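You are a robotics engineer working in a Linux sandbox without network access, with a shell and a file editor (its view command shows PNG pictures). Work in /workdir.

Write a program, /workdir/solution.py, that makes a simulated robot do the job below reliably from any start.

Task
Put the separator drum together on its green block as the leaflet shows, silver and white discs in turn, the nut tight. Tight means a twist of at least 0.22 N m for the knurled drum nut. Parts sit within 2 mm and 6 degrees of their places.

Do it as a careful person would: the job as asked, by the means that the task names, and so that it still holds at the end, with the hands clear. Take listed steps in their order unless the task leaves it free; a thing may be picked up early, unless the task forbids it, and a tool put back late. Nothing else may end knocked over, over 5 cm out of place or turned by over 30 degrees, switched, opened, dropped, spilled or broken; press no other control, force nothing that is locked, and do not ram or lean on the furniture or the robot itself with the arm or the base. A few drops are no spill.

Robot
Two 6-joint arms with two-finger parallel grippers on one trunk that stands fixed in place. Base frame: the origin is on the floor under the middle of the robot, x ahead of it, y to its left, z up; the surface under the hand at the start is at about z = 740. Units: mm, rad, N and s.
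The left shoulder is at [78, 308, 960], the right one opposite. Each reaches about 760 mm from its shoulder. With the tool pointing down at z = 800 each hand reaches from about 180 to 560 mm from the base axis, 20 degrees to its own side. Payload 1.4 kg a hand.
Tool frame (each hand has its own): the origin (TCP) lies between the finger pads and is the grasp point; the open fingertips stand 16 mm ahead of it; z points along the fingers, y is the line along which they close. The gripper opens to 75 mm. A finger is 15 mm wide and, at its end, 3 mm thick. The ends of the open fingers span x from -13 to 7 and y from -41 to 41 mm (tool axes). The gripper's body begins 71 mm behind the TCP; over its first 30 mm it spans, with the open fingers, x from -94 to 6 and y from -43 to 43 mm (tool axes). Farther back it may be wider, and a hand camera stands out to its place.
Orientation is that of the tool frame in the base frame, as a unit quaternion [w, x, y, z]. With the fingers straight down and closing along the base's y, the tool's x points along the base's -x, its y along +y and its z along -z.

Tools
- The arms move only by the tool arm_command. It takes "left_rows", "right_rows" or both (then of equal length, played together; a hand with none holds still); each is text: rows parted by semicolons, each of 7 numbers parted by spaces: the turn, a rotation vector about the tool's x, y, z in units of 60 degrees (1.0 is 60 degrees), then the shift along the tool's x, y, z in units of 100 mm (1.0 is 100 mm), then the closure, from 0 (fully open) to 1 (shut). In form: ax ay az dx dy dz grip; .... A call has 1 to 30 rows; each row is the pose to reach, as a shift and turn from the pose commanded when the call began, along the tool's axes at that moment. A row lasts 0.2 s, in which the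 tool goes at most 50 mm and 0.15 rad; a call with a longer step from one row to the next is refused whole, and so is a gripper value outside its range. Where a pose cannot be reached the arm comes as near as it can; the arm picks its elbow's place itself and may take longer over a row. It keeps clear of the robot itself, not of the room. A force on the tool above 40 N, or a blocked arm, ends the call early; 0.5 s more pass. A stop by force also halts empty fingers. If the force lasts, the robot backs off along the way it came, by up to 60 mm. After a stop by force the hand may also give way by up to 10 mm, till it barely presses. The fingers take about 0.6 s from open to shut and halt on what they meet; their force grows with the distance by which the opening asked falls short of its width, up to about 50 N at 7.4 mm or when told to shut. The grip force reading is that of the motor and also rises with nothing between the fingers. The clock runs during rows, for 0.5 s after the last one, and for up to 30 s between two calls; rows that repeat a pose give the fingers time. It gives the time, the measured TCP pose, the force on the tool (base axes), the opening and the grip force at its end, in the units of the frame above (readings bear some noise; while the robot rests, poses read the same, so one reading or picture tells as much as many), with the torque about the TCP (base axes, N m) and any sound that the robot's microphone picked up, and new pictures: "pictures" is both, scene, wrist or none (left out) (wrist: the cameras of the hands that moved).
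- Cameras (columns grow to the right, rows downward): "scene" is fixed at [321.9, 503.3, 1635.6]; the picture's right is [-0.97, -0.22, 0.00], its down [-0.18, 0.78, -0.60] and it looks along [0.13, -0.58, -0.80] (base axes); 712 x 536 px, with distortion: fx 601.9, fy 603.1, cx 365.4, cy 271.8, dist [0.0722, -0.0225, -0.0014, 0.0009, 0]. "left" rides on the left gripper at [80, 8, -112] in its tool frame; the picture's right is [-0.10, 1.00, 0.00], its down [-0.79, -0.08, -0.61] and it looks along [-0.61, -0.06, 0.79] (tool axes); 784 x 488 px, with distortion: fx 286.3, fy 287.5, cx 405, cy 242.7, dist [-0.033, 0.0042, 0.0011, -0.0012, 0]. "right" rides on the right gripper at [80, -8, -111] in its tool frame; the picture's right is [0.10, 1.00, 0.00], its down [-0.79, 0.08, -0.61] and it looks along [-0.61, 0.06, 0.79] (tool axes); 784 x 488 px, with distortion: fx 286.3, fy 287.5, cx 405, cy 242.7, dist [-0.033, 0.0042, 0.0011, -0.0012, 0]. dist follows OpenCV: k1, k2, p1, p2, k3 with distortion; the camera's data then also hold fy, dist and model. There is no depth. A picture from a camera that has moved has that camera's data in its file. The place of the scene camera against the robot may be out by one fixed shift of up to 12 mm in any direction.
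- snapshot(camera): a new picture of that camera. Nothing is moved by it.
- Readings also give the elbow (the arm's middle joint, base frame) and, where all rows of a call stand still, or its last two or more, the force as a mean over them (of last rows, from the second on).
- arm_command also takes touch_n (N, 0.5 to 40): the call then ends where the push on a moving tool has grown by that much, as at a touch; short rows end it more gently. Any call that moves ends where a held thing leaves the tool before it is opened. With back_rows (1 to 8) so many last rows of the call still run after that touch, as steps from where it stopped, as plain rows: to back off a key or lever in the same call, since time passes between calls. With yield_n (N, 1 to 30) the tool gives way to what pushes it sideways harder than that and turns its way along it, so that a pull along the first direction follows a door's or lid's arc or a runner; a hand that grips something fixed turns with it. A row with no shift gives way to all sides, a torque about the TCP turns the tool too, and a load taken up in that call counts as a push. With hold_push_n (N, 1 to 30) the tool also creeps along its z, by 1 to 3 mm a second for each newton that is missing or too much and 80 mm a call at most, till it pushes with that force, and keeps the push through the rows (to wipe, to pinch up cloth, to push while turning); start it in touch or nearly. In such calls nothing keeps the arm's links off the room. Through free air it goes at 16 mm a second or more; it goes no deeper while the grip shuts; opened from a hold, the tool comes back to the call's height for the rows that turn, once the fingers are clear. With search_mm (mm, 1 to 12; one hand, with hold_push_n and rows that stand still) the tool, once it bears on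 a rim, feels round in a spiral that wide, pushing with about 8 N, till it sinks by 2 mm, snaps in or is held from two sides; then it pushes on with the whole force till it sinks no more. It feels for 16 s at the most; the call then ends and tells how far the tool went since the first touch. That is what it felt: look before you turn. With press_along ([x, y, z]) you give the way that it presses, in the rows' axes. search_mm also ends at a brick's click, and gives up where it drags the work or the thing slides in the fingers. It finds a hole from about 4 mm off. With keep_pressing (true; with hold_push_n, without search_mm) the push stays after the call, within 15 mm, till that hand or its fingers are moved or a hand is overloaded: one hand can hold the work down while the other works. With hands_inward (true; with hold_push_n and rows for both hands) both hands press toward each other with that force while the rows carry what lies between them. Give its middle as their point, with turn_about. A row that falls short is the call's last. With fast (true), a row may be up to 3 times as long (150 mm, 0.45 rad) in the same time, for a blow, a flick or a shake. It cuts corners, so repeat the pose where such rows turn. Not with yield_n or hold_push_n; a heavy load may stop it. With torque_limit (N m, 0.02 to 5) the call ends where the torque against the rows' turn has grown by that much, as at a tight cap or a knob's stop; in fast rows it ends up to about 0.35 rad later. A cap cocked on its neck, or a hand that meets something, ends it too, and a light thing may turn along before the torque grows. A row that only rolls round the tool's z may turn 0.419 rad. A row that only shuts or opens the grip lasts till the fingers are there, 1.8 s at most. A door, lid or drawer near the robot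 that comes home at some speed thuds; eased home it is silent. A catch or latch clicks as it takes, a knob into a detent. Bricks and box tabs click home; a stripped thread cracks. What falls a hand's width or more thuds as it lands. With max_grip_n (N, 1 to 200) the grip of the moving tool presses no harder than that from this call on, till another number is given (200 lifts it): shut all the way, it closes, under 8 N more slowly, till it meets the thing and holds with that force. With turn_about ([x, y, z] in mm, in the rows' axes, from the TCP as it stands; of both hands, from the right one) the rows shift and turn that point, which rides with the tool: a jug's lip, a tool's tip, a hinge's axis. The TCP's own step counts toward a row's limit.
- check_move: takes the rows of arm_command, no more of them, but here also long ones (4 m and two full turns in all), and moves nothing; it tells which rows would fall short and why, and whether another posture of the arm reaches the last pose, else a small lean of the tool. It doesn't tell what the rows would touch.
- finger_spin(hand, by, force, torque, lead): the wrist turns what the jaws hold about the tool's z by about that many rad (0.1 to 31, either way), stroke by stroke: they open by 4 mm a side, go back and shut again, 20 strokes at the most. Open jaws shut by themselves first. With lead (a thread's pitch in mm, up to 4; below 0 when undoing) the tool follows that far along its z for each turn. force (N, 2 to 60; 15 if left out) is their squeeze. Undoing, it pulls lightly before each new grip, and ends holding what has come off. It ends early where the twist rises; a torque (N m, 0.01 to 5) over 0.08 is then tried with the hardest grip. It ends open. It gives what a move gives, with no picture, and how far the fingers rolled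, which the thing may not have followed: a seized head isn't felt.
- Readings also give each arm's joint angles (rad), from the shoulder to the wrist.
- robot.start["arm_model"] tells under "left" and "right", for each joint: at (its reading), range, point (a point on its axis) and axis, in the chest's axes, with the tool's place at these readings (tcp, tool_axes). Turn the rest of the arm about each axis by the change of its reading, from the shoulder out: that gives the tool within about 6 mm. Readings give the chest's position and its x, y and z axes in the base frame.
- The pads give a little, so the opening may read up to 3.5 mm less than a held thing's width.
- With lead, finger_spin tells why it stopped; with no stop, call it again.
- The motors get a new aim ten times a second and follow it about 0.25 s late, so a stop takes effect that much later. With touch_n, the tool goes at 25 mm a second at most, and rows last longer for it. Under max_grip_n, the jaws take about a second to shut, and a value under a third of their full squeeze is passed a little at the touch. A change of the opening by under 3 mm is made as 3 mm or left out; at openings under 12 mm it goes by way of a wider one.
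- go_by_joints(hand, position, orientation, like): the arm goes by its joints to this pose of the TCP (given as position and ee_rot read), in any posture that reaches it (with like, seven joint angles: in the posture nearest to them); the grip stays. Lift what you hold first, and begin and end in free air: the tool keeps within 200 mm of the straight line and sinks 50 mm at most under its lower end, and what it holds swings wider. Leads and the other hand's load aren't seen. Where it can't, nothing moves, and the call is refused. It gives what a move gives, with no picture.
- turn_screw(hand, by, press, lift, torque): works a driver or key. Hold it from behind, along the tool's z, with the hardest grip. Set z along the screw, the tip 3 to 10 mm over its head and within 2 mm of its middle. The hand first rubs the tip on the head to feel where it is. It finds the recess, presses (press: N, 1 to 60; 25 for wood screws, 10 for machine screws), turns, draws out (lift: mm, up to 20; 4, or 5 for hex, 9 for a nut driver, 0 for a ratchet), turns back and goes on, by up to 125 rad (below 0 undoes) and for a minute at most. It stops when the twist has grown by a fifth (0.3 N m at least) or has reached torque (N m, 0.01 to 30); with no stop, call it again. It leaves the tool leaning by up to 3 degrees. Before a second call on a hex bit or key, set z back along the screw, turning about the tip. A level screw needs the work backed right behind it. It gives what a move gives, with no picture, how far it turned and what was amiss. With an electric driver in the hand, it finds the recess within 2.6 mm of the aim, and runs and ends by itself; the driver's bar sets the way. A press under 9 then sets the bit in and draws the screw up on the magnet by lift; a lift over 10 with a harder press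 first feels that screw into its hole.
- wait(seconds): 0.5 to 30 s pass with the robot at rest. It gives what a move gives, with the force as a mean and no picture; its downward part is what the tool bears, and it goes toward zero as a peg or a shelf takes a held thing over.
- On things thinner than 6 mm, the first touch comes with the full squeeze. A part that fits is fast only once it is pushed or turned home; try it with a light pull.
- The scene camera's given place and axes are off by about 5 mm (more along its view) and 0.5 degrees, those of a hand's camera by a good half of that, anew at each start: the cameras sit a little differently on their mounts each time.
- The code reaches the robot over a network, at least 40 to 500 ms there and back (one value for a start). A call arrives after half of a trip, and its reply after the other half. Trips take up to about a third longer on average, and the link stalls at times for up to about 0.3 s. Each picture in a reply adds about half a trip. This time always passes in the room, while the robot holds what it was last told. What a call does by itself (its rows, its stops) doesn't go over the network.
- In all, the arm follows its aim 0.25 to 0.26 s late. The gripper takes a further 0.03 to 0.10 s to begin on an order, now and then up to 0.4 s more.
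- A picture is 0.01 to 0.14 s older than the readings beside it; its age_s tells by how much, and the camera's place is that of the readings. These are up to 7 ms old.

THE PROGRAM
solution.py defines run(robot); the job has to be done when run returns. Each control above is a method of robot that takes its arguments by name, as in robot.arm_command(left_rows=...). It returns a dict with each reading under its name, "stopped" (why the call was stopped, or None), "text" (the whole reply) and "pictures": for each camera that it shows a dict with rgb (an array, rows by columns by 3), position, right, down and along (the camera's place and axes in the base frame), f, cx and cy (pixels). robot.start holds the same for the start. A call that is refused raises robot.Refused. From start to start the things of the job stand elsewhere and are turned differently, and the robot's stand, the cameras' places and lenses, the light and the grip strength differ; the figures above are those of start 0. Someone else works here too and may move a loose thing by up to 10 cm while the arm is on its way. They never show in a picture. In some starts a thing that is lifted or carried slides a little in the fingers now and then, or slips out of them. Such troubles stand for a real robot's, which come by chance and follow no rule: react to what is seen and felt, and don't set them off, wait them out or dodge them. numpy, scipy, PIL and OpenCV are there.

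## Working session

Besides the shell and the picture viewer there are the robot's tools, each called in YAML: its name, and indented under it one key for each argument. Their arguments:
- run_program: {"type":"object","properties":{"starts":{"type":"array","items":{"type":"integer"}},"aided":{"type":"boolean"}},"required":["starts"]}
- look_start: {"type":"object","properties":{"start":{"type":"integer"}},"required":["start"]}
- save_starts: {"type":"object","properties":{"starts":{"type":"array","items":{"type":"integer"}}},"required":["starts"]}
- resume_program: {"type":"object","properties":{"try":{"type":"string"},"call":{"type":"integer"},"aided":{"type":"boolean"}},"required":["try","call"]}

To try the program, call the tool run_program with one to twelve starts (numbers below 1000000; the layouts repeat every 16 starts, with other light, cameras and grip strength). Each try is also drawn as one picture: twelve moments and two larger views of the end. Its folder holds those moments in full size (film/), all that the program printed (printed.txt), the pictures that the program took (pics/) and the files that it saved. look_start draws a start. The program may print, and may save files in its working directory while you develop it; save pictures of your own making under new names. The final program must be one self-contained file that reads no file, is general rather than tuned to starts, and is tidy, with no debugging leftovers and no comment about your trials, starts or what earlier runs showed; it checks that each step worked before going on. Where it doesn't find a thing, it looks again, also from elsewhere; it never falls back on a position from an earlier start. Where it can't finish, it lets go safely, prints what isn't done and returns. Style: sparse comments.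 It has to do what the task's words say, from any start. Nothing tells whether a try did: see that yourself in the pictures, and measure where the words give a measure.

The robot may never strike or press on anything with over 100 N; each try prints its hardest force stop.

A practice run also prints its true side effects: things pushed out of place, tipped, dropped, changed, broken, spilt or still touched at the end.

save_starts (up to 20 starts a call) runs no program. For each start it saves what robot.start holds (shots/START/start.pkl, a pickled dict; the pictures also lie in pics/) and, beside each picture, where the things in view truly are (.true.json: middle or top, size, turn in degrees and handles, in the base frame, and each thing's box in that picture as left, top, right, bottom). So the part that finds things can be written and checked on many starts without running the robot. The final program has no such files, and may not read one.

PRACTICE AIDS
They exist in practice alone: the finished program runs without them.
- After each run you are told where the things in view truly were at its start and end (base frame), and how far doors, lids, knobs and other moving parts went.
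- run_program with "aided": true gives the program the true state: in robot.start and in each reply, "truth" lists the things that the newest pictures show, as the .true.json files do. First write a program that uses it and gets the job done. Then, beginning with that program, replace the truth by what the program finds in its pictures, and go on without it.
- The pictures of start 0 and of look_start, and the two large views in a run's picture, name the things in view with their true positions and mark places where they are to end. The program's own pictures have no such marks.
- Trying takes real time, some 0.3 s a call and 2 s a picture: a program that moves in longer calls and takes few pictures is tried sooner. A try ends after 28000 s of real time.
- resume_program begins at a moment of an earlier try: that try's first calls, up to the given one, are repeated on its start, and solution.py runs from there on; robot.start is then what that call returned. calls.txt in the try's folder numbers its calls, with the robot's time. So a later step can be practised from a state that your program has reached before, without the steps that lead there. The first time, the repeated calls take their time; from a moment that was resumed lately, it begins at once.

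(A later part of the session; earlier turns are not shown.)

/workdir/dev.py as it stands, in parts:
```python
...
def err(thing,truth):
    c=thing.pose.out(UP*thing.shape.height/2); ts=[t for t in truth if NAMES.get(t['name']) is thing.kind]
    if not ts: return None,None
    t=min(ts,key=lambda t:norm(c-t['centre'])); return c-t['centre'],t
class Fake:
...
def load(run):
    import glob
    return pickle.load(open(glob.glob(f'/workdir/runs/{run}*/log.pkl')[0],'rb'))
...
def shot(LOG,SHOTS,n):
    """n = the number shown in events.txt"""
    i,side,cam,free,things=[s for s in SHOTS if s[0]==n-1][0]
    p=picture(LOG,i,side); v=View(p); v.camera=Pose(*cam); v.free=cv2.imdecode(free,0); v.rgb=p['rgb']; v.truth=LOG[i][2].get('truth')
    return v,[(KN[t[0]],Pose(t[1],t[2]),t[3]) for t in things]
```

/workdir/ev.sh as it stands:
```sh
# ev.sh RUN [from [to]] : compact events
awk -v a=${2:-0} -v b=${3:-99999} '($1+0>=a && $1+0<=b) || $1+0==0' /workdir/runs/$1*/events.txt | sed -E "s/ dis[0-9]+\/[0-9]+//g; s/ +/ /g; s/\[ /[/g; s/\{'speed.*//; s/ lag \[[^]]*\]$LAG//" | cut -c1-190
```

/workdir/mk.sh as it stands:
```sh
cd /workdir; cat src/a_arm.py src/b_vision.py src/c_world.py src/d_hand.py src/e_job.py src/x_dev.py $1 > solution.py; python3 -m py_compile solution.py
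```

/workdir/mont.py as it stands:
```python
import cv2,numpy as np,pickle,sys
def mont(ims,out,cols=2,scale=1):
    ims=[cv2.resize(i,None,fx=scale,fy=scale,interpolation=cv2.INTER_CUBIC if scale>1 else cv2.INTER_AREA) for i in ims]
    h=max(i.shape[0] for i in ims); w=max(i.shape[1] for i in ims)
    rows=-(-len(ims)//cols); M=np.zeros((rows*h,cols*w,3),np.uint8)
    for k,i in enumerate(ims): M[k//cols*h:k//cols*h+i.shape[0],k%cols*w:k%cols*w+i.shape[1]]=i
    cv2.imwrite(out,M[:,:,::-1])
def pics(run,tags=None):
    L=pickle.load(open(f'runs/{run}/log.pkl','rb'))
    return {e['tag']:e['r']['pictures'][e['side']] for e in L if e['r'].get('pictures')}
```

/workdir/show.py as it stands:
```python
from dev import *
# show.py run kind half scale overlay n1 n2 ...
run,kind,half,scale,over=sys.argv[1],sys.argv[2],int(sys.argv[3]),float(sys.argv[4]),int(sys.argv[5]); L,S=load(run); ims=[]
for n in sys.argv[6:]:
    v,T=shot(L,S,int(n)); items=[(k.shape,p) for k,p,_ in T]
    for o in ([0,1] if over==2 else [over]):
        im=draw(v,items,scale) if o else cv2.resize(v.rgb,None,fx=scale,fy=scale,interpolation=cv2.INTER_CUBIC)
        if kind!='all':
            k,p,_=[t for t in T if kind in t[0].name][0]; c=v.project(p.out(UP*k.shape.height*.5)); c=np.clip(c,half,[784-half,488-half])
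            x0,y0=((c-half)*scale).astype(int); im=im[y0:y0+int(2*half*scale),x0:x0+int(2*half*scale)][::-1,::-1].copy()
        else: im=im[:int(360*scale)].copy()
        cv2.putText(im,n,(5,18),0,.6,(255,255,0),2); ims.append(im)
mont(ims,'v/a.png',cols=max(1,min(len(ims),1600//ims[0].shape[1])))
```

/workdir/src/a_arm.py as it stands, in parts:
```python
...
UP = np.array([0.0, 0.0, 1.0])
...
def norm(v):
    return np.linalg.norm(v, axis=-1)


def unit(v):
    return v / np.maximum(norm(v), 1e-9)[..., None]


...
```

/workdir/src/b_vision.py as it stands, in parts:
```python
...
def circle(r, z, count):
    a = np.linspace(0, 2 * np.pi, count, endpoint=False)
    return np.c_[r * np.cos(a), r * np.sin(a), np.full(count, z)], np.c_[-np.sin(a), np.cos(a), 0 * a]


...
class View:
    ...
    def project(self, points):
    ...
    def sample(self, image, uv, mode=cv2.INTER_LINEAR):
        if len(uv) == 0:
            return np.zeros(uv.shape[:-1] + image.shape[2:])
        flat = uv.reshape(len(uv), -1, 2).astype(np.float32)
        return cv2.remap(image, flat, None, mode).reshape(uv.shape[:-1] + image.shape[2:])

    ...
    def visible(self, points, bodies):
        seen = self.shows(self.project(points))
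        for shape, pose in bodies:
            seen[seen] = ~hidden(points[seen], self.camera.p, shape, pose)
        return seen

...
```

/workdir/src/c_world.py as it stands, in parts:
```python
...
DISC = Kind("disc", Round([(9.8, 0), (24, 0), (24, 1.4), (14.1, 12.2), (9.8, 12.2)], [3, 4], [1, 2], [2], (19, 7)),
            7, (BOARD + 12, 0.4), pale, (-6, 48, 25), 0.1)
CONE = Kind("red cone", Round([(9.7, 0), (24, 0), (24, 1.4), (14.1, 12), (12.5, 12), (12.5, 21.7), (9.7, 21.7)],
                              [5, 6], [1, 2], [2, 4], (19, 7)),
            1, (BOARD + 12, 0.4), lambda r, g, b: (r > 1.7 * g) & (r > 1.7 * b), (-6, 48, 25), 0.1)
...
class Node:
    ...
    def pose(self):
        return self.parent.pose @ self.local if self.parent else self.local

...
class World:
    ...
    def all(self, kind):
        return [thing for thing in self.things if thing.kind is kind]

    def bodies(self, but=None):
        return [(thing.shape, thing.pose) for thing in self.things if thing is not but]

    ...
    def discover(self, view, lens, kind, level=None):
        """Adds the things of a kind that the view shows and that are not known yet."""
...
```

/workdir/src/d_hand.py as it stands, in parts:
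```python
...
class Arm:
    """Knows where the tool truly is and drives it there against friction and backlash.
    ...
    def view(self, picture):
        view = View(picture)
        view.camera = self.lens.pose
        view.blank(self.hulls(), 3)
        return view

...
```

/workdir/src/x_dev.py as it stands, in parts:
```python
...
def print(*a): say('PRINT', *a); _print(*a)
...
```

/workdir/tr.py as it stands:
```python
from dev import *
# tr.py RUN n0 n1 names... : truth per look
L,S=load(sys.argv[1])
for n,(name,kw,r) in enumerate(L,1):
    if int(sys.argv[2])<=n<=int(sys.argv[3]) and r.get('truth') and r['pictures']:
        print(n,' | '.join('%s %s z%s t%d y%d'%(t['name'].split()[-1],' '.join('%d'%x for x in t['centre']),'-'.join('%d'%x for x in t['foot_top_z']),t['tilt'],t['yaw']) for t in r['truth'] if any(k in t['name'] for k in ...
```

```bash
cd /workdir && sh ev.sh 011 | head -70; echo ....; sh ev.sh 015 | head -120
```

```text
 2 move r t2 [394.7 -270.2 919.6] d [82.3 -30.1 -40.9] err [-0.2 1.3 -3.7 0.2 0.5 0.2] 
 3 look r jump [0.1 -0.1 -0. ] 
 4 move l t8 [394.7 230.5 919.6] d [108. -191.9 -38.6] err [1.2 -0.7 0.4 -0.1 -0.2 -0.1] 
 5 look l jump [-2.2 -0.5 -3.8] blo62/5 bot47/0
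 5 CHECKPOINT call 4
 5 right 3.4187159255435744 30
 6 move r t12 [553.1 -270.5 864.2] d [156.8 -0. -52.8] err [-1.9 0.9 -1.6 0.2 0.5 -0.2] 
 7 grip r (55,) 55.0 0.0 shift [0.9 0.1 -1.2]
 8 look r jump [0.1 0.8 -3. ] hol57/8 bot54/3
 9 move r t17 [551.2 -270.2 812. ] d [-1. -1.5 -46.4] err [0.8 0.7 1.5 -0.2 -0.4 -0. ] 
 10 look r jump [0.1 -0.1 -0.2] hol60/3 nut45/1 bot54/0
 11 move r t20 [551.2 -270.2 800.1] d [-0.8 -0.6 -13.1] err [0.1 0. 0.8 -0.2 -0. 0.1] 
 12 grip r (0, 200) 12.0 50.0 shift [0.4 -0.4 -0.3]
 13 move r t24 [551.8 -270.6 830.6] d [0. 0. 30.] err [-0.7 -0.2 -2.9 0. 0.3 -0. ] 
 14 look r jump [-0. 0.2 0.2] hol63/2 bot54/0
 14 held drum bottom seen local [19.6 -0.1 48.6] at [558.1 -270.1 776. ] tilt 0.6 open 12.0 true tilt 0 err [2.6 0.3 -1.7]
 15 move r t30 [448.3 -83.2 853.7] d [-102.7 187.4 25.8] err [0.2 2.3 -0.4 -0.2 0. 0.1] 
 16 look r jump [-1.1 -1.1 1.2] blo62/3 bot54/0 con44/3
 16 held drum bottom seen local [19.5 -0.1 48.7] at [454.4 -78.4 802.7] tilt 0.5 open 12.0 true tilt 1 err [1.9 -0.1 0.1]
 17 move l t35 [371.2 0.7 815.4] d [-26.6 -228.2 -100.6] err [-0.8 0.3 -1.2 0.3 0.2 -0.1] 
 18 look l jump [1.8 4.1 -2.9] blo56/3 cov53/2 bot43/2 con67/2
 18 held drum bottom seen local [19.7 -0.1 48.4] at [453.3 -78.9 802.5] tilt 0.3 open 12.0 true tilt 1 err [1.3 -0.7 0.9]
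 18 foot 47 47 0.539304720566861 true 71.12642650673706
 19 move r t38 [449.5 -85.2 853.4] d [2.9 -2.9 -0.7] err [0.9 -1.4 -0.9 -0.2 -0. -0.3] 
 20 look l jump [-0.4 0. -0.4] blo57/1 cov55/1 bot46/3 con67/1
 20 held drum bottom seen local [19.7 -0.1 48.4] at [455.3 -82.7 799.7] tilt 0.6 open 12.0 true tilt 1 err [1.9 -1.4 0.1]
 20 foot 74 75 1.1453242056628452 true 71.46573709001873
 21 move r t41 [450.7 -86.6 853.4] d [0.5 1. 1.9] err [-0.2 0.6 -1.1 -0. -0.3 -0.1] 
 22 look l jump [-0.5 0.1 -0.4] blo59/0 cov52/0 bot49/1 con68/1
 22 held drum bottom seen local [19.8 -0.1 48.3] at [455.4 -80.5 800.6] tilt 0.3 open 12.0 true tilt 1 err [2.4 -1.5 -0. ]
 22 foot 73 73 1.963742160688949 true 71.25217437684279
 23 move l t47 [307.5 389.1 945.3] d [-63.8 383.8 134.7] err [-0.3 2. -2.7 0.1 0.5 0.3] 
 23 need 12.792539768536443
 24 move r t49 [449.2 -84.8 841.4] d [-2. 1.9 -10.8] err [-1.3 -1. -4. -0.3 0.4 0.2] 
 25 look r jump [0.4 0.7 0.7] blo51/3 bot55/1 con40/3
 25 held drum bottom seen local [19.7 0.1 48.4] at [453.9 -80.6 786.5] tilt 0.4 open 12.0 true tilt 1 err [2. 0. -0.1]
 26 move r t52 [451.4 -84. 820.2] d [3.1 1.1 -18.1] err [-0.6 0.6 -0.7 0.2 0.3 -0.1] 
 27 trim 1.10 -> 0.44 in 1
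 28 look r jump [-0.3 -0.5 -1.2] blo50/8 bot53/0 con37/2
 28 held drum bottom seen local [19.8 0.1 48.4] at [456.2 -79.5 766.5] tilt 0.2 open 12.0 true tilt 0 err [1.4 -0.2 -0.2]
 31 dip False [1.2 0.6 3. ] -> [0.1 0. -1.7]
 32 shake [0.4 0.1 -5.4]
 32 left 0.14828600751296506
 33 grip r (28.4,) 28.0 0.1 shift [0.1 0. 0. ]
 34 move r t66 [450.5 -84.6 884.5] d [0. 0. 76.3] err [-0.6 -0.2 1. 0.1 0.1 0.1] 
 35 look r jump [0.1 0.1 0.4] blo51/2 bot56/0 con45/5
 35 == REPORT drum bottom seen local [0. 0.4 16.9] tilt 0.4 ('drum bottom', array([-1., 0., 48.]), [756.0, 845.0], 0, 20.0, [64.0, 64.0, 89.0])
 35 CHECKPOINT call 34
 35 True /workdir/runs/011_start0
 36 move r t72 [427.4 -355.3 810.1] d [-22.5 -270.7 -75.8] err [-1.5 -0.2 -1.6 0.2 0. -0.1] 
 37 grip r (75,) 74.8 0.1 shift [-0.1 -0.1 -0.1]
 38 look r jump [0.8 1.2 1.5] hol74/3 rin78/1 cov51/7
 39 move r t77 [427.9 -355.5 784.2] d [1.2 -1. -25.7] err [0. -0.8 -0.7 -0.1 0. -0.2] 
 40 look r jump [-0.4 0.1 -0.8] hol72/3 rin79/1 nut50/2 cov50/3
 41 move r t80 [427.9 -355.5 770.9] d [0.3 0.6 -11.8] err [-0.3 0.5 -0.5 0.1 -0. -0. ] 
 42 look r jump [0.2 -0.1 0. ] hol73/4 rin79/0 nut52/1 cov56/2
 42 CHECKPOINT call 41
 43 grip r (63,) 62.9 0.1 shift [-0.3 0.6 -0.7]
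 44 look r jump [-0.1 0.2 -0.2] hol71/2 rin77/1 nut52/2 cov55/2
 45 grip r (59,) 58.9 0.8 shift [-0. -0. -0.]
 46 look r jump [-0.2 -0.3 0. ] hol72/6 rin77/16 nut48/4 cov54/18
 47 grip r (56,) 55.2 0.6 shift [-0.2 0.2 -0.2]
 48 look r jump [-0.3 -1.1 0.1] hol74/1 rin52/8 nut51/2 cov56/18
 49 grip r (53,) 52.9 3.4 shift [-0.2 -0.2 -0.2]
 50 look r jump [-0.1 -0.6 0.1] hol76/0 rin49/3 nut53/1 cov56/7
 51 grip r (50,) 51.7 13.8 shift [-0.1 -0.6 -0. ]
 52 look r jump [-0. 0.4 0.3] hol76/4 rin47/3 nut53/5 cov54/2
 53 grip r (75,) 74.6 0.1 shift [0. -0.2 0. ]
 54 look r jump [0.1 0.2 -0. ] hol75/1 nut55/1 cov54/1
....
 2 move r t136 [468.3 -110.7 886. ] d [0. 0. 72.5] err [-1.3 0. -2.3 -0. 0.3 0.1] 
 3 grip r (75,) 75.0 0.0 shift [1.1 0.6 3.7]
 4 move r t141 [450.2 -78. 813.5] d [-17.9 32.1 -73.9] err [-0.6 1.2 -1.3 -0.2 0.2 0.3] 
 5 look r jump [0.1 0.2 0.9] blo58/0 rin66/0 bot56/10 con43/2
 6 move r t144 [453.3 -76.3 795.3] d [3.7 0.4 -17.8] err [0.3 -0.5 0.3 0.2 -0. -0. ] 
 6 trim 0.53 -> 0.53 in 0
 7 look r jump [-0.6 -0.4 -1. ] blo58/1 rin67/1 bot53/5 con36/1
 10 dip True 6.4 -> 0.6 [-2.3 -1.3 -5.8]
 11 grip r (64,) 64.0 0.1 shift [-0.2 -0.1 -0.7]
 12 look r jump [0.2 -0.2 0.1] blo58/0 rin67/13 bot61/1 con39/2
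 13 grip r (75,) 75.0 0.1 shift [0. 0. 0.]
 14 look r jump [-0.1 0.5 0.3] blo57/1 rin69/3 con39/2
 14 == REPORT sealing ring seen local [-0.7 0.7 14.1] tilt 0.7 ('rubber sealing ring', array([0., 2., 20.]), [770.0, 774.0], 0, 41.0, [59.0, 59.0, 4.0])
 15 move r t158 [450.8 -78.3 885.1] d [0. 0. 96.6] err [-0.1 -0.1 -1.6 -0. 0.2 -0. ] 
 15 CHECKPOINT call 95
 15 PLAN disc holder right -6.82661302032475 20
 16 move r t163 [521.3 -355.1 828.8] d [70.7 -276.8 -54.8] err [0.7 -0.7 -0. -0.4 -0.2 -0.1] 
 17 grip r (55,) 55.0 0.0 shift [-0.3 -0.2 -0.8]
 18 look r jump [0.6 2.1 0.3] hol76/2 nut46/2
 19 move r t168 [521.1 -355.1 800.8] d [-1.3 -1.2 -27.4] err [1.1 1. 0.9 0.1 -0.3 -0.1] 
 20 look r jump [0. -0.4 -0.2] hol74/0 nut49/1
 21 move r t170 [521. -355. 788.9] d [-1.2 -0.6 -12.7] err [0.9 -0.1 1.2 0. -0.2 -0.1] 
 22 grip r (0, 25) 18.1 24.3 shift [-0.1 -0.8 -1.5]
 23 move r t176 [521.8 -355.9 818.6] d [0. 0. 30.] err [-0.6 -0.2 -1.5 -0. 0.3 -0. ] 
 24 look r jump [0.3 -0.1 0.3] hol67/0 nut48/1
 24 held disc holder seen local [8.8 0.1 37.4] at [526.1 -356.7 779.2] tilt 0.8 open 18.1 true tilt 0 err [-0.3 -0.4 0.4]
 26 move r t184 [452.4 -81.2 907.1] d [-69. 275. 89.7] err [-0.5 -0.8 -0.1 -0.3 0.1 0.1] 
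 27 look r jump [-0. 0.1 0.5] blo50/0 hol59/0 rin67/5 bot65/0 con45/1
 27 held disc holder seen local [8.9 0.1 37.2] at [455.2 -80.1 869.5] tilt 0.3 open 18.1 true tilt 1 err [0.2 -0.8 0.6]
 28 move r t187 [453.1 -80.9 888.3] d [1.2 1.1 -19.2] err [0.6 0.2 0.7 -0.1 -0.2 0.1] 
 30 trim 0.70 -> 0.31 in 2
 31 look r jump [-0.4 -0.3 -1.2] blo51/1 hol54/1 rin67/1 bot67/3 con47/1
 31 held disc holder seen local [9. 0.2 37. ] at [455.7 -79.5 849.9] tilt 0.2 open 18.1 true tilt 1 err [-0.2 -1.2 1. ]
 35 trim 0.66 -> 0.18 in 4
 36 look r jump [0.1 -0.1 0.1] blo51/0 hol56/0 rin70/0 bot65/1 con47/1
 36 held disc holder seen local [9. 0.2 36.9] at [456.2 -79.3 850.3] tilt 0.1 open 18.1 true tilt 1 err [0.3 -0.9 1.4]
 38 dip True 11.0 -> -2.1 [-3.1 -1.7 -13.1]
 39 move r t200 [452.3 -81.5 855. ] d [1.2 0.8 -20.1] err [0.3 -0. 0.3 0. -0.1 0. ] 
 40 move r t202 [452.4 -81.4 835.3] d [-0.1 0.1 -20. ] err [-0.2 -0.3 0.7 -0. 0. 0. ] 
 41 move r t204 [452.5 -81.3 816. ] d [0.3 0.4 -20. ] err [-1. -0.7 0.5 0. 0.1 -0.1] 
 42 move r t206 [452.5 -81.3 814.8] d [1. 0.7 -1.7] err [0.4 -0.1 1.5 -0. -0. 0.1] 
 43 shake [-0. 0.6 -0.4]
 43 left 1.104889636185753
 44 look r jump [-0.3 -0.1 -0.5] blo51/0 hol65/4 rin67/26 bot61/6 con45/0
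 44 held disc holder seen local [8.9 0.2 36.6] at [455.5 -78.9 777.8] tilt 0.8 open 18.1 true tilt 1 err [-0.7 -0.9 0.9]
 45 grip r (34,) 34.2 0.0 shift [-0. -0. 0.]
 46 move r t214 [452.6 -80.9 885.7] d [0. 0. 70.3] err [-0.9 -0.4 0.4 -0.1 0.2 0.1] 
 47 look r jump [0.3 -0. 0.2] blo51/1 hol61/0 rin69/0 bot70/2 con47/1
 47 == REPORT disc holder seen local [0.1 0.1 16.6] tilt 0.4 ('disc holder', array([0., 1., 46.]), [773.0, 823.0], 0, 43.0, [46.0, 44.0, 50.0])
 47 CHECKPOINT call 127
 47 PLAN disc left -15.449194364135932 20
 48 move l t219 [371.5 213.9 808.5] d [62.2 -180.4 -137.8] err [-2.7 0.2 0.3 0. -0. -0.3] 
 49 grip l (70,) 70.0 0.1 shift [1.1 -0.6 0.1]
 50 look l jump [1.2 -0.2 0.5] blo52/2 hol58/1 rin55/1 bot40/1 con50/0
 51 move l t223 [371.9 213.5 782.6] d [0.8 0.2 -26.8] err [-1.2 -0.5 0.3 -0.2 -0.1 -0. ] 
 52 look l jump [0.6 0.1 0.5] blo56/1 hol62/1 rin56/1 bot38/2 con56/0
 53 move l t226 [371.8 213.4 770.6] d [0.6 0.3 -12.7] err [-2.6 -0.2 0.1 -0. -0.1 -0.2] 
 54 grip l (0, 25) 47.0 23.9 shift [-0.3 0.1 -0.9]
 55 move l t231 [369. 213.3 799.8] d [0. 0. 30.] err [-0.1 -0.1 -0.2 0.1 0.3 0. ] 
 56 look l jump [0.4 0.2 0.4] blo58/5 rin54/4 bot39/0
 56 held disc seen local [-4.8 -0. 10.2] at [377. 211.3 792. ] tilt 0.5 open 47.0 true tilt 0 err [1. -0.5 0.3]
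 57 move r t235 [307.5 -389.1 945.3] d [-146.3 -308.8 55.8] err [0.8 -0.5 0.2 0.3 -0. 0.2] 
 59 move l t243 [449.9 -73.8 877.1] d [80.5 -287.3 77.1] err [-1. -0.4 1.1 -0.1 0. 0.1] 
 60 look l jump [-2. 1.7 -5.9] blo51/3 hol55/3 rin65/2 cov58/0
 60 held disc seen local [-5. 0. 10.2] at [452.7 -77.9 864.1] tilt 0.9 open 47.0 true tilt 1 err [1.6 -0.7 0.4]
 61 move l t246 [449.6 -73.9 852.1] d [2.7 -1.5 -20.1] err [-1.3 0.3 -1.2 0.2 0.1 -0.1] 
 62 move l t248 [449.6 -73.9 834.1] d [1.3 -0.2 -16.8] err [-0.5 -0.6 0.1 -0.1 -0.1 -0. ] 
 63 look l jump [0.2 -0.4 1.6] blo46/4 hol56/2 rin63/1 cov56/0
 63 held disc seen local [-4.9 0.1 10.1] at [455.2 -80.3 827.9] tilt 0.4 open 47.0 true tilt 1 err [1. -0.1 0.1]
 64 move l t251 [450.6 -74.9 827.1] d [1.3 -0.1 -8.7] err [1.6 -2. 2.3 -0.5 -0.7 0. ] 
 65 trim 2.20 -> 0.70 in 1
 66 look l jump [-0.5 0.2 -0.8] blo53/5 hol54/1 rin68/1 cov58/0 bot59/5
 66 held disc seen local [-4.8 0.1 10.1] at [456.6 -81.1 821. ] tilt 0.4 open 47.0 true tilt 1 err [1.5 -0.8 0.3]
 68 dip True 12.9 -> -1.1 [-2.7 2.8 -14. ]
 69 move l t258 [449.9 -74. 795. ] d [1.8 -1.1 -20.2] err [0.4 0.5 0.4 -0.1 0. 0.2] 
 70 move l t259 [449.9 -74. 793. ] d [-0.4 -0.5 -2.3] err [1. -0.4 1. -0.2 -0.1 0. ] 
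 70 left 1.035708726511963
 71 look l jump [0.6 -0.4 0.5] blo50/1 hol63/16 rin63/1 cov58/3 bot50/6
 71 held disc seen local [-4.7 0.1 9.8] at [457.2 -80. 786.9] tilt 0.5 open 47.0 true tilt 1 err [1.3 -0.6 0.1]
 72 grip l (64,) 64.0 0.0 shift [0.3 -0.4 0.1]
 73 move l t265 [451.8 -75.2 885.6] d [0. 0. 91.] err [-0.5 0.7 -5.4 0.3 0.3 -0.3] 
 74 look l jump [-0.4 -0.4 2.2] blo54/8 hol53/0 rin65/2 cov56/0 bot63/3
 74 == REPORT disc seen local [-0.2 0.2 19.6] tilt 0.4 ('silver disc', array([0., 1., 30.]), [776.0, 788.0], 0, -23.0, [48.0, 47.0, 12.0])
 74 CHECKPOINT call 154
 74 PLAN disc left -27.739367820556506 20
 75 move l t271 [374.5 134.6 808.8] d [-76.4 209.5 -73.5] err [-1. 0.5 -3.7 0.1 0.2 0. ] 
 76 grip l (70,) 70.0 0.1 shift [-0. 0.2 -0.1]
 77 look l jump [1. -0.4 1. ] cov50/1 con50/3
 78 move l t275 [374.7 134.8 782.8] d [0.2 -0.2 -23.2] err [-2.2 0.4 -1.4 0.1 0.2 -0.1] 
 79 look l jump [-0.2 0.8 -0.8] cov49/1 con54/0
 80 move l t278 [374.6 134.7 770.9] d [2.4 -1.3 -9.7] err [-0.5 -0.3 0.3 -0.1 -0.2 -0.2] 
 81 grip l (0, 25) 46.6 24.3 shift [-0.3 0.1 -0.6]
 82 move l t282 [373.8 134.5 800.5] d [0. 0. 30.] err [-0.1 -0.3 -0.9 0.1 0.1 -0. ] 
 83 look l jump [-0.1 -0.4 0.2] cov50/1
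 83 held disc seen local [-2.7 0.2 9.9] at [379. 131.1 791.4] tilt 0.2 open 46.6 true tilt 0 err [1.1 -0.4 0.7]
 84 move l t290 [451. -75.6 877.5] d [77.4 -209.3 77.7] err [-0.4 0.4 2.3 0. -0.1 0.2] 
 85 look l jump [-0.7 0.8 -2. ] blo51/2 hol52/1 rin64/1 nut63/1 cov59/3 bot61/2
 85 held disc seen local [-2.9 0.2 10.1] at [454.6 -78.5 869.3] tilt 0.3 open 46.5 true tilt 1 err [1.6 -0.1 0.5]
 86 move l t293 [450.9 -75.2 857.8] d [0.9 -0.9 -20. ] err [-0.3 2.6 -2.5 0.3 0.3 0.1] 
 87 move l t295 [450.9 -75.3 835.2] d [0.3 -2.6 -20. ] err [0. 0.2 0.9 -0.1 -0. -0. ] 
 88 look l jump [0.4 -0.3 1. ] blo50/2 hol51/2 rin70/2 cov58/1 bot57/12
 88 held disc seen local [-2.8 0.2 10.1] at [455.9 -79.6 828.6] tilt 0.1 open 46.5 true tilt 1 err [2. -0.1 -0.1]
 89 move l t298 [451.8 -76.3 827.6] d [0.5 -0.8 -9.5] err [0.6 -0.9 1.1 -0.2 -0.2 0. ] 
 90 trim 0.93 -> 0.72 in 1
 91 look l jump [-0. 0.1 0.1] blo48/5 rin67/1 cov59/0 bot56/2
 91 held disc seen local [-2.8 0.2 10. ] at [456.8 -81. 820.4] tilt 0.1 open 46.5 true tilt 1 err [0.8 -0.6 0.6]
 93 dip True 12.2 -> -1.8 [-2.6 2.6 -14. ]
 94 move l t305 [450.9 -75.4 797.6] d [1.3 -1.1 -17.4] err [0.6 -0.6 3.2 -0.2 -0.1 -0. ] 
 95 move l t306 [450.9 -75.4 797.6] d [-0.6 0.6 -3.2] err [-0.2 0.1 -0.7 -0.2 -0.1 -0. ] 
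 95 left -0.6579206825399879
 96 look l jump [-0. -0.2 0.2] blo54/0 hol63/3 rin66/2 cov57/0 bot50/6
 96 held disc seen local [-2.9 0.2 10. ] at [455.3 -79.7 788.8] tilt 0.3 open 46.5 true tilt 1 err [1.5 -0.2 -0. ]
 97 grip l (64,) 63.6 0.1 shift [-0.2 0.2 -0.3]
 98 move l t312 [450.6 -75.4 885.5] d [0. 0. 88.8] err [0.7 0.9 -0.4 -0.1 0.3 0.1] 
 99 look l jump [0.6 -0.6 3.2] blo52/5 hol51/2 rin68/3 cov57/0 bot66/7
 99 == REPORT disc seen local [-0.4 0.4 23.5] tilt 0.2 ('silver disc', array([-1., 1., 34.]), [780.0, 792.0], 0, -14.0, [48.0, 47.0, 12.0])
 99 CHECKPOINT call 179
```

```bash
cd /workdir && sed -n '/^def run/,$p' runs/012_start0/solution.py | tail -22; sed -n '/^@guarded/,$p' runs/016_start0/solution.py | tail -22; sed -n '/^@guarded/,$p' runs/021_start0/solution.py | tail -22;  sed -n '/^@guarded/,$p' runs/022_start0/solution.py | tail -22; cat runs/023_start0/printed.txt | head -30
```

```text
def run(robot):
    J=restore(robot,'011_start0/ck34.pkl'); W=J.world
    t=W.all(RING)[0]; b=W.all(BOTTOM)[0]; arm=J.arms['right']; h=arm.heading(t.pose.p); p=15
    def G(): return hand_at(t.pose.p+turn(h)@[0,-27.5,1.2],h,p)
    J.travel(arm,G()+UP*38); arm.set_opening(16); J.look(arm)
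    arm.move(G()+UP*10,speed=12); J.look(arm)
    arm.move(G(),speed=6); J.look(arm)
    arm.set_opening(0,20); t.hand_to(arm); t.loosen([1,1,1,.03,.05,.03]); arm.held=t; J.look(arm)
    arm.move(arm.pose+UP*30,speed=8,free=False); J.look(arm)
    hd=arm.heading(b.pose.p)
    J.travel(arm,J.carrying(arm,b.pose.p+UP*112,hd)); J.look(arm)
    arm.move(J.carrying(arm,b.pose.p+UP*30,hd),speed=12); J.look(arm); checkpoint(J)
    J.enter(arm,0,b,15.5,hd,gap=4,depth=0); J.look(arm); say(b.pose.into(t.pose.p))
    arm.set_opening(12); arm.held=None; t.reset(b,upright(UP*13.4),[1.5,1.5,1.5,.04,.04,.001]); J.look(arm); report(J,t)
    arm.move(arm.pose+UP*25,speed=8); J.look(arm); report(J,t); checkpoint(J)
@guarded
def run(robot):
    J=restore(robot,'015_start0/ck179.pkl'); W=J.world
    D=[d for d in W.all(DISC) if d.parent is None]
    for i,d in enumerate(D): part(J,d,[(10,67,dict(within=.8))],27.5+3.7*i,6)
    checkpoint(J)
    part(J,W.all(CONE)[0],[(10,67,dict(within=.8))],46,6); checkpoint(J)
    part(J,W.all(COVER)[0],[(49,88.3,dict(within=.8))],17.4,1); checkpoint(J)
@guarded
def run(robot):
    J=restore(robot,'020_start0/ck370.pkl'); W=J.world
    t=W.all(NUT)[0]; b=W.all(BOTTOM)[0]; arm=J.arms['right']; hd=arm.heading(b.pose.p); o=J.other(arm)
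    J.line_up(arm,lambda point: J.carrying(arm,point,hd),lambda: t.local.p,lambda: b.pose.out(UP*90.5),.3,4)
    arm.dip(t.local.p,b.pose.out(UP*90)[2],1.2); J.look(arm);  say(b.pose.into(t.pose.p))
    arm.set_opening(42); arm.held=None; t.hand_to(b); t.loosen([1,1,3,.05,.05,0]); J.look(arm); J.look(o); report(J,t); checkpoint(J)
    arm.move(hand_at(t.pose.out(UP*4),hd+30,20),speed=12); J.look(arm); arm.set_opening(0,15); J.look(arm)
    arm.move(hand_at(t.pose.out(UP*3),hd-30,20),speed=20); J.look(arm); arm.set_opening(44); J.look(arm); report(J,t); checkpoint(J)
@guarded
def run(robot):
    J=restore(robot,'021_start0/ck390.pkl'); W=J.world
    t=W.all(NUT)[0]; b=W.all(BOTTOM)[0]; arm=J.arms['right']; hd=arm.heading(b.pose.p); o=J.other(arm)
    np.set_printoptions(precision=2)
    J.park(o)
    for i in range(40):
        arm.move(hand_at(t.pose.out(UP*4.5),hd+45,20),speed=30)
        arm.set_opening(0,25); z=arm.pose.p[2]
        arm.move(hand_at(t.pose.out(UP*4),hd-45,20),speed=25); tau,f,m=twist(arm); say('TW',i,tau,f,m,arm.reply['right_moment'])
        arm.set_opening(44)
        if i%2==1 or abs(tau[5])>.15:
            t.loosen([.2,.2,1,0,0,0]); J.look(arm); say('Z',t.local.p)
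        if i%4==3: checkpoint(J)
        if abs(tau[5])>.15: break
    checkpoint(J)
```

```bash
cd /workdir && grep -h TW runs/023_start0/events.txt; python3 tr.py 023 1 60 nut bottom block | cut -c1-200; grep -h TW runs/022_start0/events.txt | tail -8; python3 - <<'E'
import json,numpy as np
for s in range(16):
    T={}
    for c in('scene','left','right'):
        t=json.load(open(f'shots/{s}/pics/000_{c}.true.json')); t=t if isinstance(t,list) else t['things']
        for x in t:
            if 'size' in x: T[x['name']+str(x['centre'] if 'r disc' in x['name'] or 'e disc' in x['name'] else '')]=x
    d=lambda n:'%s(%d/%d)'%(n.split()[-1][:3],np.hypot(T[n]['centre'][0]-60,T[n]['centre'][1]+300),np.hypot(T[n]['centre'][0]-60,T[n]['centre'][1]-300)) if n in T else n+'?'
    D=[x for k,x in T.items() if '[' in k]
    print(s,*[d(n) for n in('green drum block','drum bottom','rubber sealing ring','disc holder','drum cover','knurled drum nut')],'discs maxL %d'%max(np.hypot(x['centre'][0]-60,x['centre'][1]-300) for x in D))
E
```

```text
  5 TW 0 24.7 [ 0.05 -0.11  0.28 -0.02  0.04  0.15] [-2.14 -0.54 -0.49] [ 0.2  -0.53 -0.2 ] [0.02, 0.19, 0.41]
  7 TW 1 24.1 [ 0.04 -0.1   0.1  -0.02  0.06  0.27] [-1.24  0.2  -0.14] [ 0.04 -0.29 -0.3 ] [0.0, 0.19, 0.66]
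  9 TW 2 22.6 [ 0.1   0.26 -0.58  0.02  0.08  0.32] [3.48 2.9  0.83] [-0.66  0.92 -0.27] [-0.03, 0.12, 0.69]
 11 TW 3 21.1 [-0.08  0.26 -0.3  -0.    0.07  0.35] [2.08 1.82 0.22] [-0.37  0.55 -0.34] [0.0, 0.12, 0.83]
 13 TW 4 19.2 [-0.08 -0.17  0.18 -0.02  0.08  0.36] [-1.85 -0.2  -0.18] [ 0.15 -0.42 -0.4 ] [-0.02, 0.05, 0.71]
 15 TW 5 17.4 [-0.12 -0.05 -0.23  0.01  0.07  0.38] [0.76 1.11 0.55] [-0.2   0.25 -0.38] [-0.05, 0.11, 0.81]
 17 TW 6 15.1 [-0.15  0.2  -0.51  0.04  0.07  0.35] [3.11 2.18 0.82] [-0.5   0.85 -0.33] [-0.03, 0.13, 0.73]
 19 TW 7 12.4 [-0.07  0.09 -0.    0.01  0.07  0.29] [ 0.07  0.65 -0.08] [-0.09  0.06 -0.31] [0.03, 0.11, 0.66]
 21 TW 8 3.0 [-0.02  0.07 -0.39  0.09  0.05  0.18] [2.23 1.67 0.95] [-0.43  0.67 -0.18] [0.03, 0.11, 0.45]
 23 TW 9 -3.9 [ 0.13 -0.41  0.6   0.06  0.08  0.28] [-4.72 -1.57 -0.37] [ 0.43 -1.06 -0.29] [0.12, -0.05, 0.6]
 25 TW 10 -10.7 [ 0.03  0.11 -0.58  0.16  0.07  0.38] [3.1  2.99 1.49] [-0.68  1.02 -0.46] [0.08, 0.02, 0.82]
 27 TW 11 -18.7 [ 0.06 -0.16  0.34  0.09  0.07  0.39] [-2.58 -0.33 -0.15] [ 0.15 -0.49 -0.38] [0.11, -0.04, 0.84]
1 block 454 -79 752 z740-764 t0 y-158 | bottom 454 -79 800 z756-845 t0 y19 | nut 454 -79 839 z832-845 t0 y16
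3 block 454 -79 752 z740-764 t0 y-158 | bottom 454 -79 800 z756-845 t0 y19 | nut 454 -79 839 z832-845 t0 y16
6 block 454 -79 752 z740-764 t0 y-158 | bottom 453 -79 800 z756-845 t0 y19 | nut 453 -79 839 z832-845 t0 y16
8 block 454 -79 752 z740-764 t0 y-158 | bottom 453 -79 800 z756-845 t0 y19 | nut 453 -79 839 z832-846 t0 y16
10 block 454 -79 752 z740-764 t0 y-158 | bottom 453 -79 800 z756-845 t0 y19 | nut 453 -79 839 z832-846 t0 y14
12 block 454 -79 752 z740-764 t0 y-158 | bottom 453 -78 801 z756-845 t0 y19 | nut 453 -78 839 z832-846 t0 y13
14 block 453 -79 752 z740-764 t0 y-159 | bottom 453 -78 801 z756-845 t0 y18 | nut 453 -78 839 z833-846 t0 y11
16 block 453 -79 752 z740-764 t0 y-159 | bottom 453 -79 801 z756-845 t1 y18 | nut 453 -78 839 z832-846 t1 y11
18 block 453 -79 752 z740-764 t0 y-159 | bottom 453 -79 801 z756-845 t1 y18 | nut 453 -78 839 z832-846 t1 y10
20 block 453 -79 752 z740-764 t0 y-159 | bottom 453 -79 801 z756-846 t1 y18 | nut 453 -79 839 z833-846 t1 y9
22 block 453 -79 752 z740-764 t0 y-159 | bottom 453 -79 801 z756-846 t1 y19 | nut 452 -79 839 z833-846 t1 y9
24 block 453 -79 752 z740-764 t0 y-159 | bottom 453 -79 801 z756-846 t1 y18 | nut 452 -79 839 z833-846 t1 y9
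26 block 453 -79 752 z740-764 t0 y-161 | bottom 452 -79 801 z756-846 t1 y17 | nut 452 -79 840 z833-847 t1 y6
28 block 452 -80 752 z740-764 t0 y-166 | bottom 451 -79 801 z756-846 t1 y11 | nut 451 -79 840 z833-847 t1 y0
31 block 452 -80 752 z740-764 t0 y-166 | bottom 452 -79 800 z756-845 t0 y12 | nut 452 -79 839 z832-845 t0 y0
 77 TW 16 [-0.01  0.38  0.01  0.01 -0.03  0.05] [ 1.1   0.82 -0.48] [-0.15  0.29 -0.09] [0.09, 0.01, 0.18]
 81 TW 17 [-0.03  0.26 -0.11  0.01 -0.02  0.04] [ 1.42  0.98 -0.07] [-0.21  0.37 -0.09] [0.02, 0.02, 0.13]
 86 TW 18 [ 0.09  0.52 -0.71  0.06 -0.    0.06] [5.27 3.98 1.02] [-0.92  1.42 -0.29] [0.03, 0.01, 0.19]
 90 TW 19 [-0.06  0.33 -0.27  0.02 -0.02  0.03] [2.52 1.6  0.21] [-0.36  0.66 -0.12] [0.04, -0.01, 0.14]
 95 TW 20 [-0.04 -0.03  0.34 -0.01 -0.01  0.05] [-1.92 -1.25 -0.71] [ 0.32 -0.49  0.02] [0.02, 0.0, 0.13]
 99 TW 21 [ 0.04  0.07  0.66 -0.03 -0.03  0.04] [-3.4  -2.1  -1.59] [ 0.54 -0.9   0.1 ] [-0.04, -0.04, 0.15]
104 TW 22 [ 0.01  0.46 -0.21  0.01 -0.02  0.06] [ 2.47  1.81 -0.13] [-0.39  0.64 -0.15] [0.02, 0.05, 0.13]
108 TW 23 [ 0.07  0.53 -0.21  0.05  0.02  0.16] [ 2.55  2.38 -0.1 ] [-0.52  0.7  -0.28] [0.07, -0.06, 0.37]
0 blo(451/546) bot(496/755) rin(375/753) hol(468/802) cov(333/651) nut(424/728) discs maxL 526
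1 blo(444/521) bot(469/683) rin(387/763) hol(480/814) cov(328/652) nut(453/738) discs maxL 523
2 blo(537/445) bot(534/593) rin(393/637) hol(485/698) cov(434/542) nut(462/625) discs maxL 507
3 blo(572/478) bot(523/612) rin(393/637) hol(485/698) cov(393/510) nut(462/625) discs maxL 461
4 blo(524/611) bot(562/764) rin(437/789) hol(530/844) cov(401/699) nut(500/786) discs maxL 548
5 blo(526/552) bot(484/668) rin(384/720) hol(378/658) cov(398/801) nut(479/741) discs maxL 529
6 blo(510/551) bot(653/639) rin(433/748) hol(527/806) cov(443/649) nut(489/733) discs maxL 554
7 blo(452/550) bot(481/716) rin(387/763) hol(480/814) cov(384/658) nut(437/740) discs maxL 523
8 blo(527/565) bot(490/679) rin(383/720) hol(477/774) cov(369/626) nut(440/700) discs maxL 483
9 blo(464/548) bot(465/679) rin(387/763) hol(480/814) cov(347/637) nut(437/740) discs maxL 519
10 blo(578/496) bot(529/588) rin(393/637) hol(485/698) cov(385/716) nut(462/625) discs maxL 494
11 blo(485/616) bot(485/737) rin(398/806) hol(489/855) cov(298/666) nut(470/795) discs maxL 544
12 blo(537/547) bot(492/668) rin(386/713) hol(480/765) cov(373/615) nut(442/692) discs maxL 459
13 blo(420/550) bot(510/779) rin(387/763) hol(480/814) cov(530/652) nut(371/660) discs maxL 488
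14 blo(471/555) bot(558/694) rin(437/789) hol(530/844) cov(356/676) nut(457/737) discs maxL 555
15 blo(521/556) bot(490/679) rin(383/720) hol(477/774) cov(346/588) nut(440/700) discs maxL 546
```

```bash
cd /workdir
cat > t8.py <<'E'
from dev import *
def feat(v,t,others):
    out=[]
    for r,z in((22,3.8),(19,7),(16,10.3),(12,12.3)):
        P=t.out(circle(r,z,36)[0]); P=P[v.visible(P,[(DISC.shape,t),*others])]
        c=v.sample(v.smooth,v.project(P)).mean(axis=1); out.append(np.percentile(c,[25,50,75]) if len(c)>5 else np.zeros(3))
    return np.array(out)
ims=[]
for s in range(16):
    st=pickle.load(open(f'shots/{s}/start.pkl','rb')); truth=[]
    for c in('scene','left','right'):
        t=json.load(open(f'shots/{s}/pics/000_{c}.true.json')); truth+=t if isinstance(t,list) else t['things']
    W=World(); a=Arm(Fake(st),'left',W.belief); v=a.view(st['pictures']['left'])
    for k in(CONE,DISC): W.discover(v,a.lens,k)
    v.camera=a.lens.pose; row=[]
    for t in W.all(DISC):
        f=feat(v,t.pose,W.bodies(t)); row.append((err(t,truth)[1]['name'][0],f))
    print(s,' | '.join('%s %d %d %d t%d'%(n,*f[1],f[3,1]) for n,f in sorted(row,key=lambda x:x[0])))
    if W.all(CONE):
        c=v.project(W.all(CONE)[0].pose.p).astype(int); ims.append(cv2.getRectSubPix(st['pictures']['left']['rgb'],(390,220),(float(c[0]),float(c[1]))))
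mont(ims,'v/a.png',cols=4)
E
python3 t8.py
```

```text
0 s 127 155 165 t162 | s 135 161 172 t158 | s 119 161 176 t176
1 s 126 153 170 t151 | s 131 144 166 t156 | s 131 151 159 t152
2 s 108 139 145 t147 | s 119 146 162 t138
3 s 109 126 151 t212 | s 142 151 165 t195 | s 124 146 152 t198 | s 147 156 165 t166 | w 173 197 214 t201 | w 151 185 198 t183
4 s 100 128 144 t146 | s 116 138 144 t125
5 s 98 116 132 t147 | s 107 121 131 t129
6 s 155 163 177 t173
7 s 138 158 170 t170 | s 149 154 166 t152
8 s 139 159 172 t206 | s 129 135 148 t218 | s 106 135 149 t197 | s 143 163 175 t172 | w 142 177 199 t190 | w 218 241 243 t237 | w 207 214 218 t212
9 s 116 130 149 t153 | s 121 134 146 t136
10 s 138 157 171 t218 | s 146 183 205 t232 | s 141 152 175 t172 | w 223 238 243 t233
11 s 155 168 179 t185 | s 164 172 180 t173
12 s 127 136 156 t171 | s 132 138 150 t152
13 s 73 93 115 t134 | s 86 100 118 t145 | s 114 125 142 t147 | s 118 130 140 t132 | w 129 145 156 t147 | w 165 174 195 t189 | w 192 195 197 t197
14 s 107 129 156 t155 | s 119 139 153 t149 | s 117 151 164 t152
15 
```

View /workdir/v/a.png

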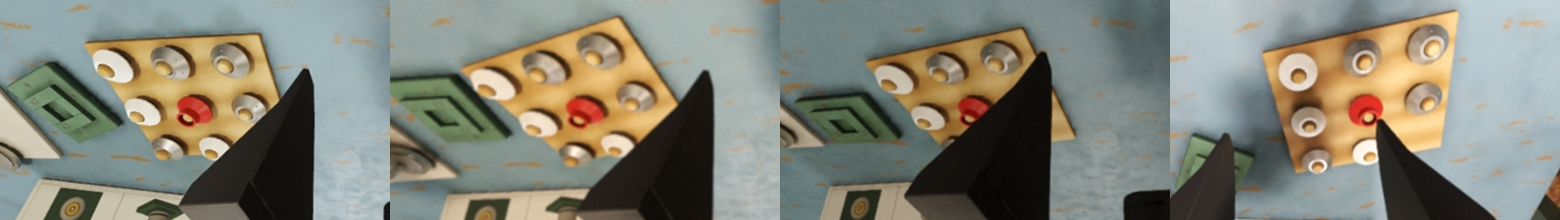

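```bash
cd /workdir && cat > t9.py <<'E'
from dev import *
ims=[]
for run in('011_start0','014_start3','014_start6','015','016'):
    L,S=load(run)
    for s in S:
        v,T=shot(L,S,s[0]+1)
        ds=[p for k,p,seen in T if k is DISC and p.p[2]<766 and (seen or s[0]<8)]
        if len(ds)>=3 and len(ims)<12 and (s[0]<8 or len(ds)>=4 and s[0]%2):
            c=v.project(np.mean([p.p for p in ds],axis=0)); im=cv2.getRectSubPix(v.rgb,(400,260),(float(c[0]),float(c[1]))); cv2.putText(im,run+' %d'%s[0],(5,18),0,.6,(255,0,0),2); ims.append(im)
mont(ims,'v/a.png',cols=4)
E
python3 t9.py
```

```text
(no output)
```

View /workdir/v/a.png

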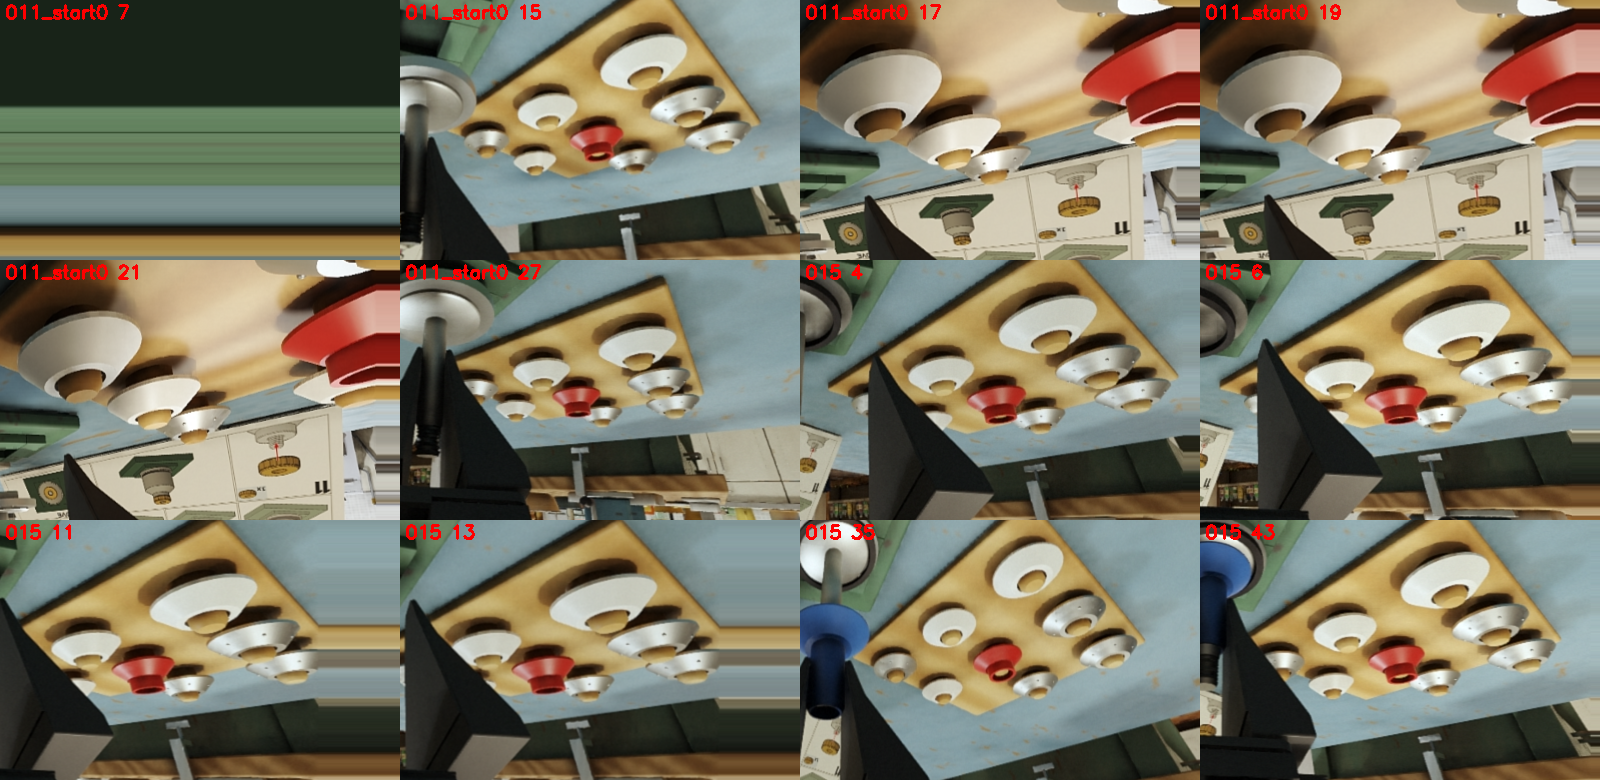

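```bash
cd /workdir && cat > t9.py <<'E'
from dev import *
def rough(v,pose,others):
    P=np.array([pose.out(circle(r,1.4+(24-r)*1.09+.1,72)[0]) for r in(16.5,18,19.5,21)])
    ok=v.visible(P.reshape(-1,3),[(DISC.shape,pose),*others]).reshape(4,72)
    facing=(unit(v.camera.p-P)*unit(unit((P-pose.p)*[1,1,0])*1.09+UP)).sum(-1); ok&=facing>.35
    c=np.log(v.sample(v.smooth,v.project(P)).mean(axis=2)+10)
    d=c-(np.roll(c,3,1)+np.roll(c,-3,1))/2; ok2=ok&np.roll(ok,3,1)&np.roll(ok,-3,1)
    if ok2.sum()<40: return None
    top=v.sample(v.smooth,v.project(pose.out(circle(12,12.3,36)[0]))).mean(axis=1)
    return np.mean(np.abs(d[ok2])),np.median(np.exp(c[ok])-10),np.median(top),ok2.sum()
R=[]
for run in('011_start0','014_start3','014_start6','015','016'):
    L,S=load(run)
    for s in S:
        v,T=shot(L,S,s[0]+1)
        for i,(k,p,seen) in enumerate(T):
            if k is DISC and seen and v.truth:
                ts=[t for t in v.truth if t['name'] in('silver disc','white disc')]
                if not ts: continue
                t=min(ts,key=lambda t:norm(p.p+6*UP-t['centre']))
                if norm(p.p+6*UP-t['centre'])>15 or p.p[2]>770: continue
                f=rough(v,p,[(a.shape,b) for j,(a,b,_) in enumerate(T) if j!=i])
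                if f: R.append((t['name'][0]=='w',norm(p.p-v.camera.p),*f))
R=np.array(R)
for lo,hi in((0,150),(150,180),(180,220),(220,270),(270,400)):
    for w in(0,1):
        r=R[(R[:,0]==w)&(R[:,1]>lo)&(R[:,1]<=hi)]
        if len(r): print(lo,hi,'SW'[w],len(r),'rough',np.percentile(r[:,2]*100,[0,10,50,90,100]),'bright',np.percentile(r[:,3],[0,10,50,90,100]).round(),'ratio',np.percentile(r[:,3]/r[:,4],[0,10,50,90,100]))
E
python3 t9.py
```

```text
0 150 W 8 rough [0.27 0.64 1.22 1.91 1.91] bright [143. 144. 172. 226. 243.] ratio [0.79 0.81 0.84 0.96 0.96]
150 180 S 8 rough [ 6.17  6.27  8.6  12.67 14.81] bright [ 92.  95. 111. 125. 127.] ratio [0.39 0.41 0.56 0.77 0.87]
150 180 W 7 rough [1.18 1.18 1.69 2.91 3.05] bright [159. 160. 167. 203. 217.] ratio [0.79 0.91 1.05 1.07 1.08]
180 220 S 16 rough [ 5.62  5.67  7.85  9.33 15.7 ] bright [ 78.  98. 145. 165. 167.] ratio [0.41 0.64 0.79 1.01 1.19]
180 220 W 11 rough [0.49 0.73 0.83 1.92 1.97] bright [198. 207. 220. 231. 235.] ratio [0.94 0.94 0.96 1.   1.34]
220 270 S 12 rough [ 3.52  3.66  5.27  7.15 12.71] bright [105. 115. 129. 166. 167.] ratio [0.43 0.62 0.67 1.05 1.09]
220 270 W 20 rough [0.37 0.6  0.76 2.34 3.17] bright [163. 180. 215. 234. 252.] ratio [0.85 0.9  0.98 1.02 1.13]
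270 400 S 36 rough [3.53 5.02 6.73 8.   9.67] bright [140. 154. 185. 205. 218.] ratio [0.91 0.99 1.22 1.44 1.66]
270 400 W 26 rough [0.33 0.35 0.52 1.2  1.41] bright [194. 200. 210. 218. 228.] ratio [0.95 0.96 1.03 1.16 1.19]
```

```bash
cd /workdir && grep -h "foot\|Trouble\|need" runs/014_start*/events.txt; python3 show.py 011 bottom 70 3.5 0 18 20 22; python3 - <<'E'
import pickle,glob,numpy as np
for r in ['004_start1','005_start0','005_start4','005_start10','008_start3','009_start3','014_start3','014_start6','014_start0']:
    f=glob.glob(f'runs/{r}/log.pkl')
    if not f: continue
    L=pickle.load(open(f[0],'rb')); L=L[0] if isinstance(L,tuple) else L
    last={}
    for i,e in enumerate(L):
        rr=[x for x in (e if isinstance(e,(tuple,list)) else e.values()) if isinstance(x,dict) and 'truth' in x]
        if not rr: continue
        for t in rr[0]['truth'] or []:
            if 'size' in t and t['name'] not in('silver disc','white disc'):
                if t['name'] in last and np.abs(np.array(t['centre'])-last[t['name']]['centre']).max()>15 and t['foot_top_z'][0]<765: print(r,i,rr[0]['t'],t['name'],last[t['name']]['centre'],last[t['name']]['yaw'],'->',t['centre'],t['yaw'],t['tilt'])
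                last[t['name']]=t
E
```

```text
005_start0 5 14.8 green drum block [454.0, -79.0, 752.0] -158.0 -> [401.0, -101.0, 752.0] -161.0 0
014_start3 40 90.6 drum bottom [537.0, -84.0, 794.0] 12.0 -> [508.0, -76.0, 794.0] 12.0 0
```

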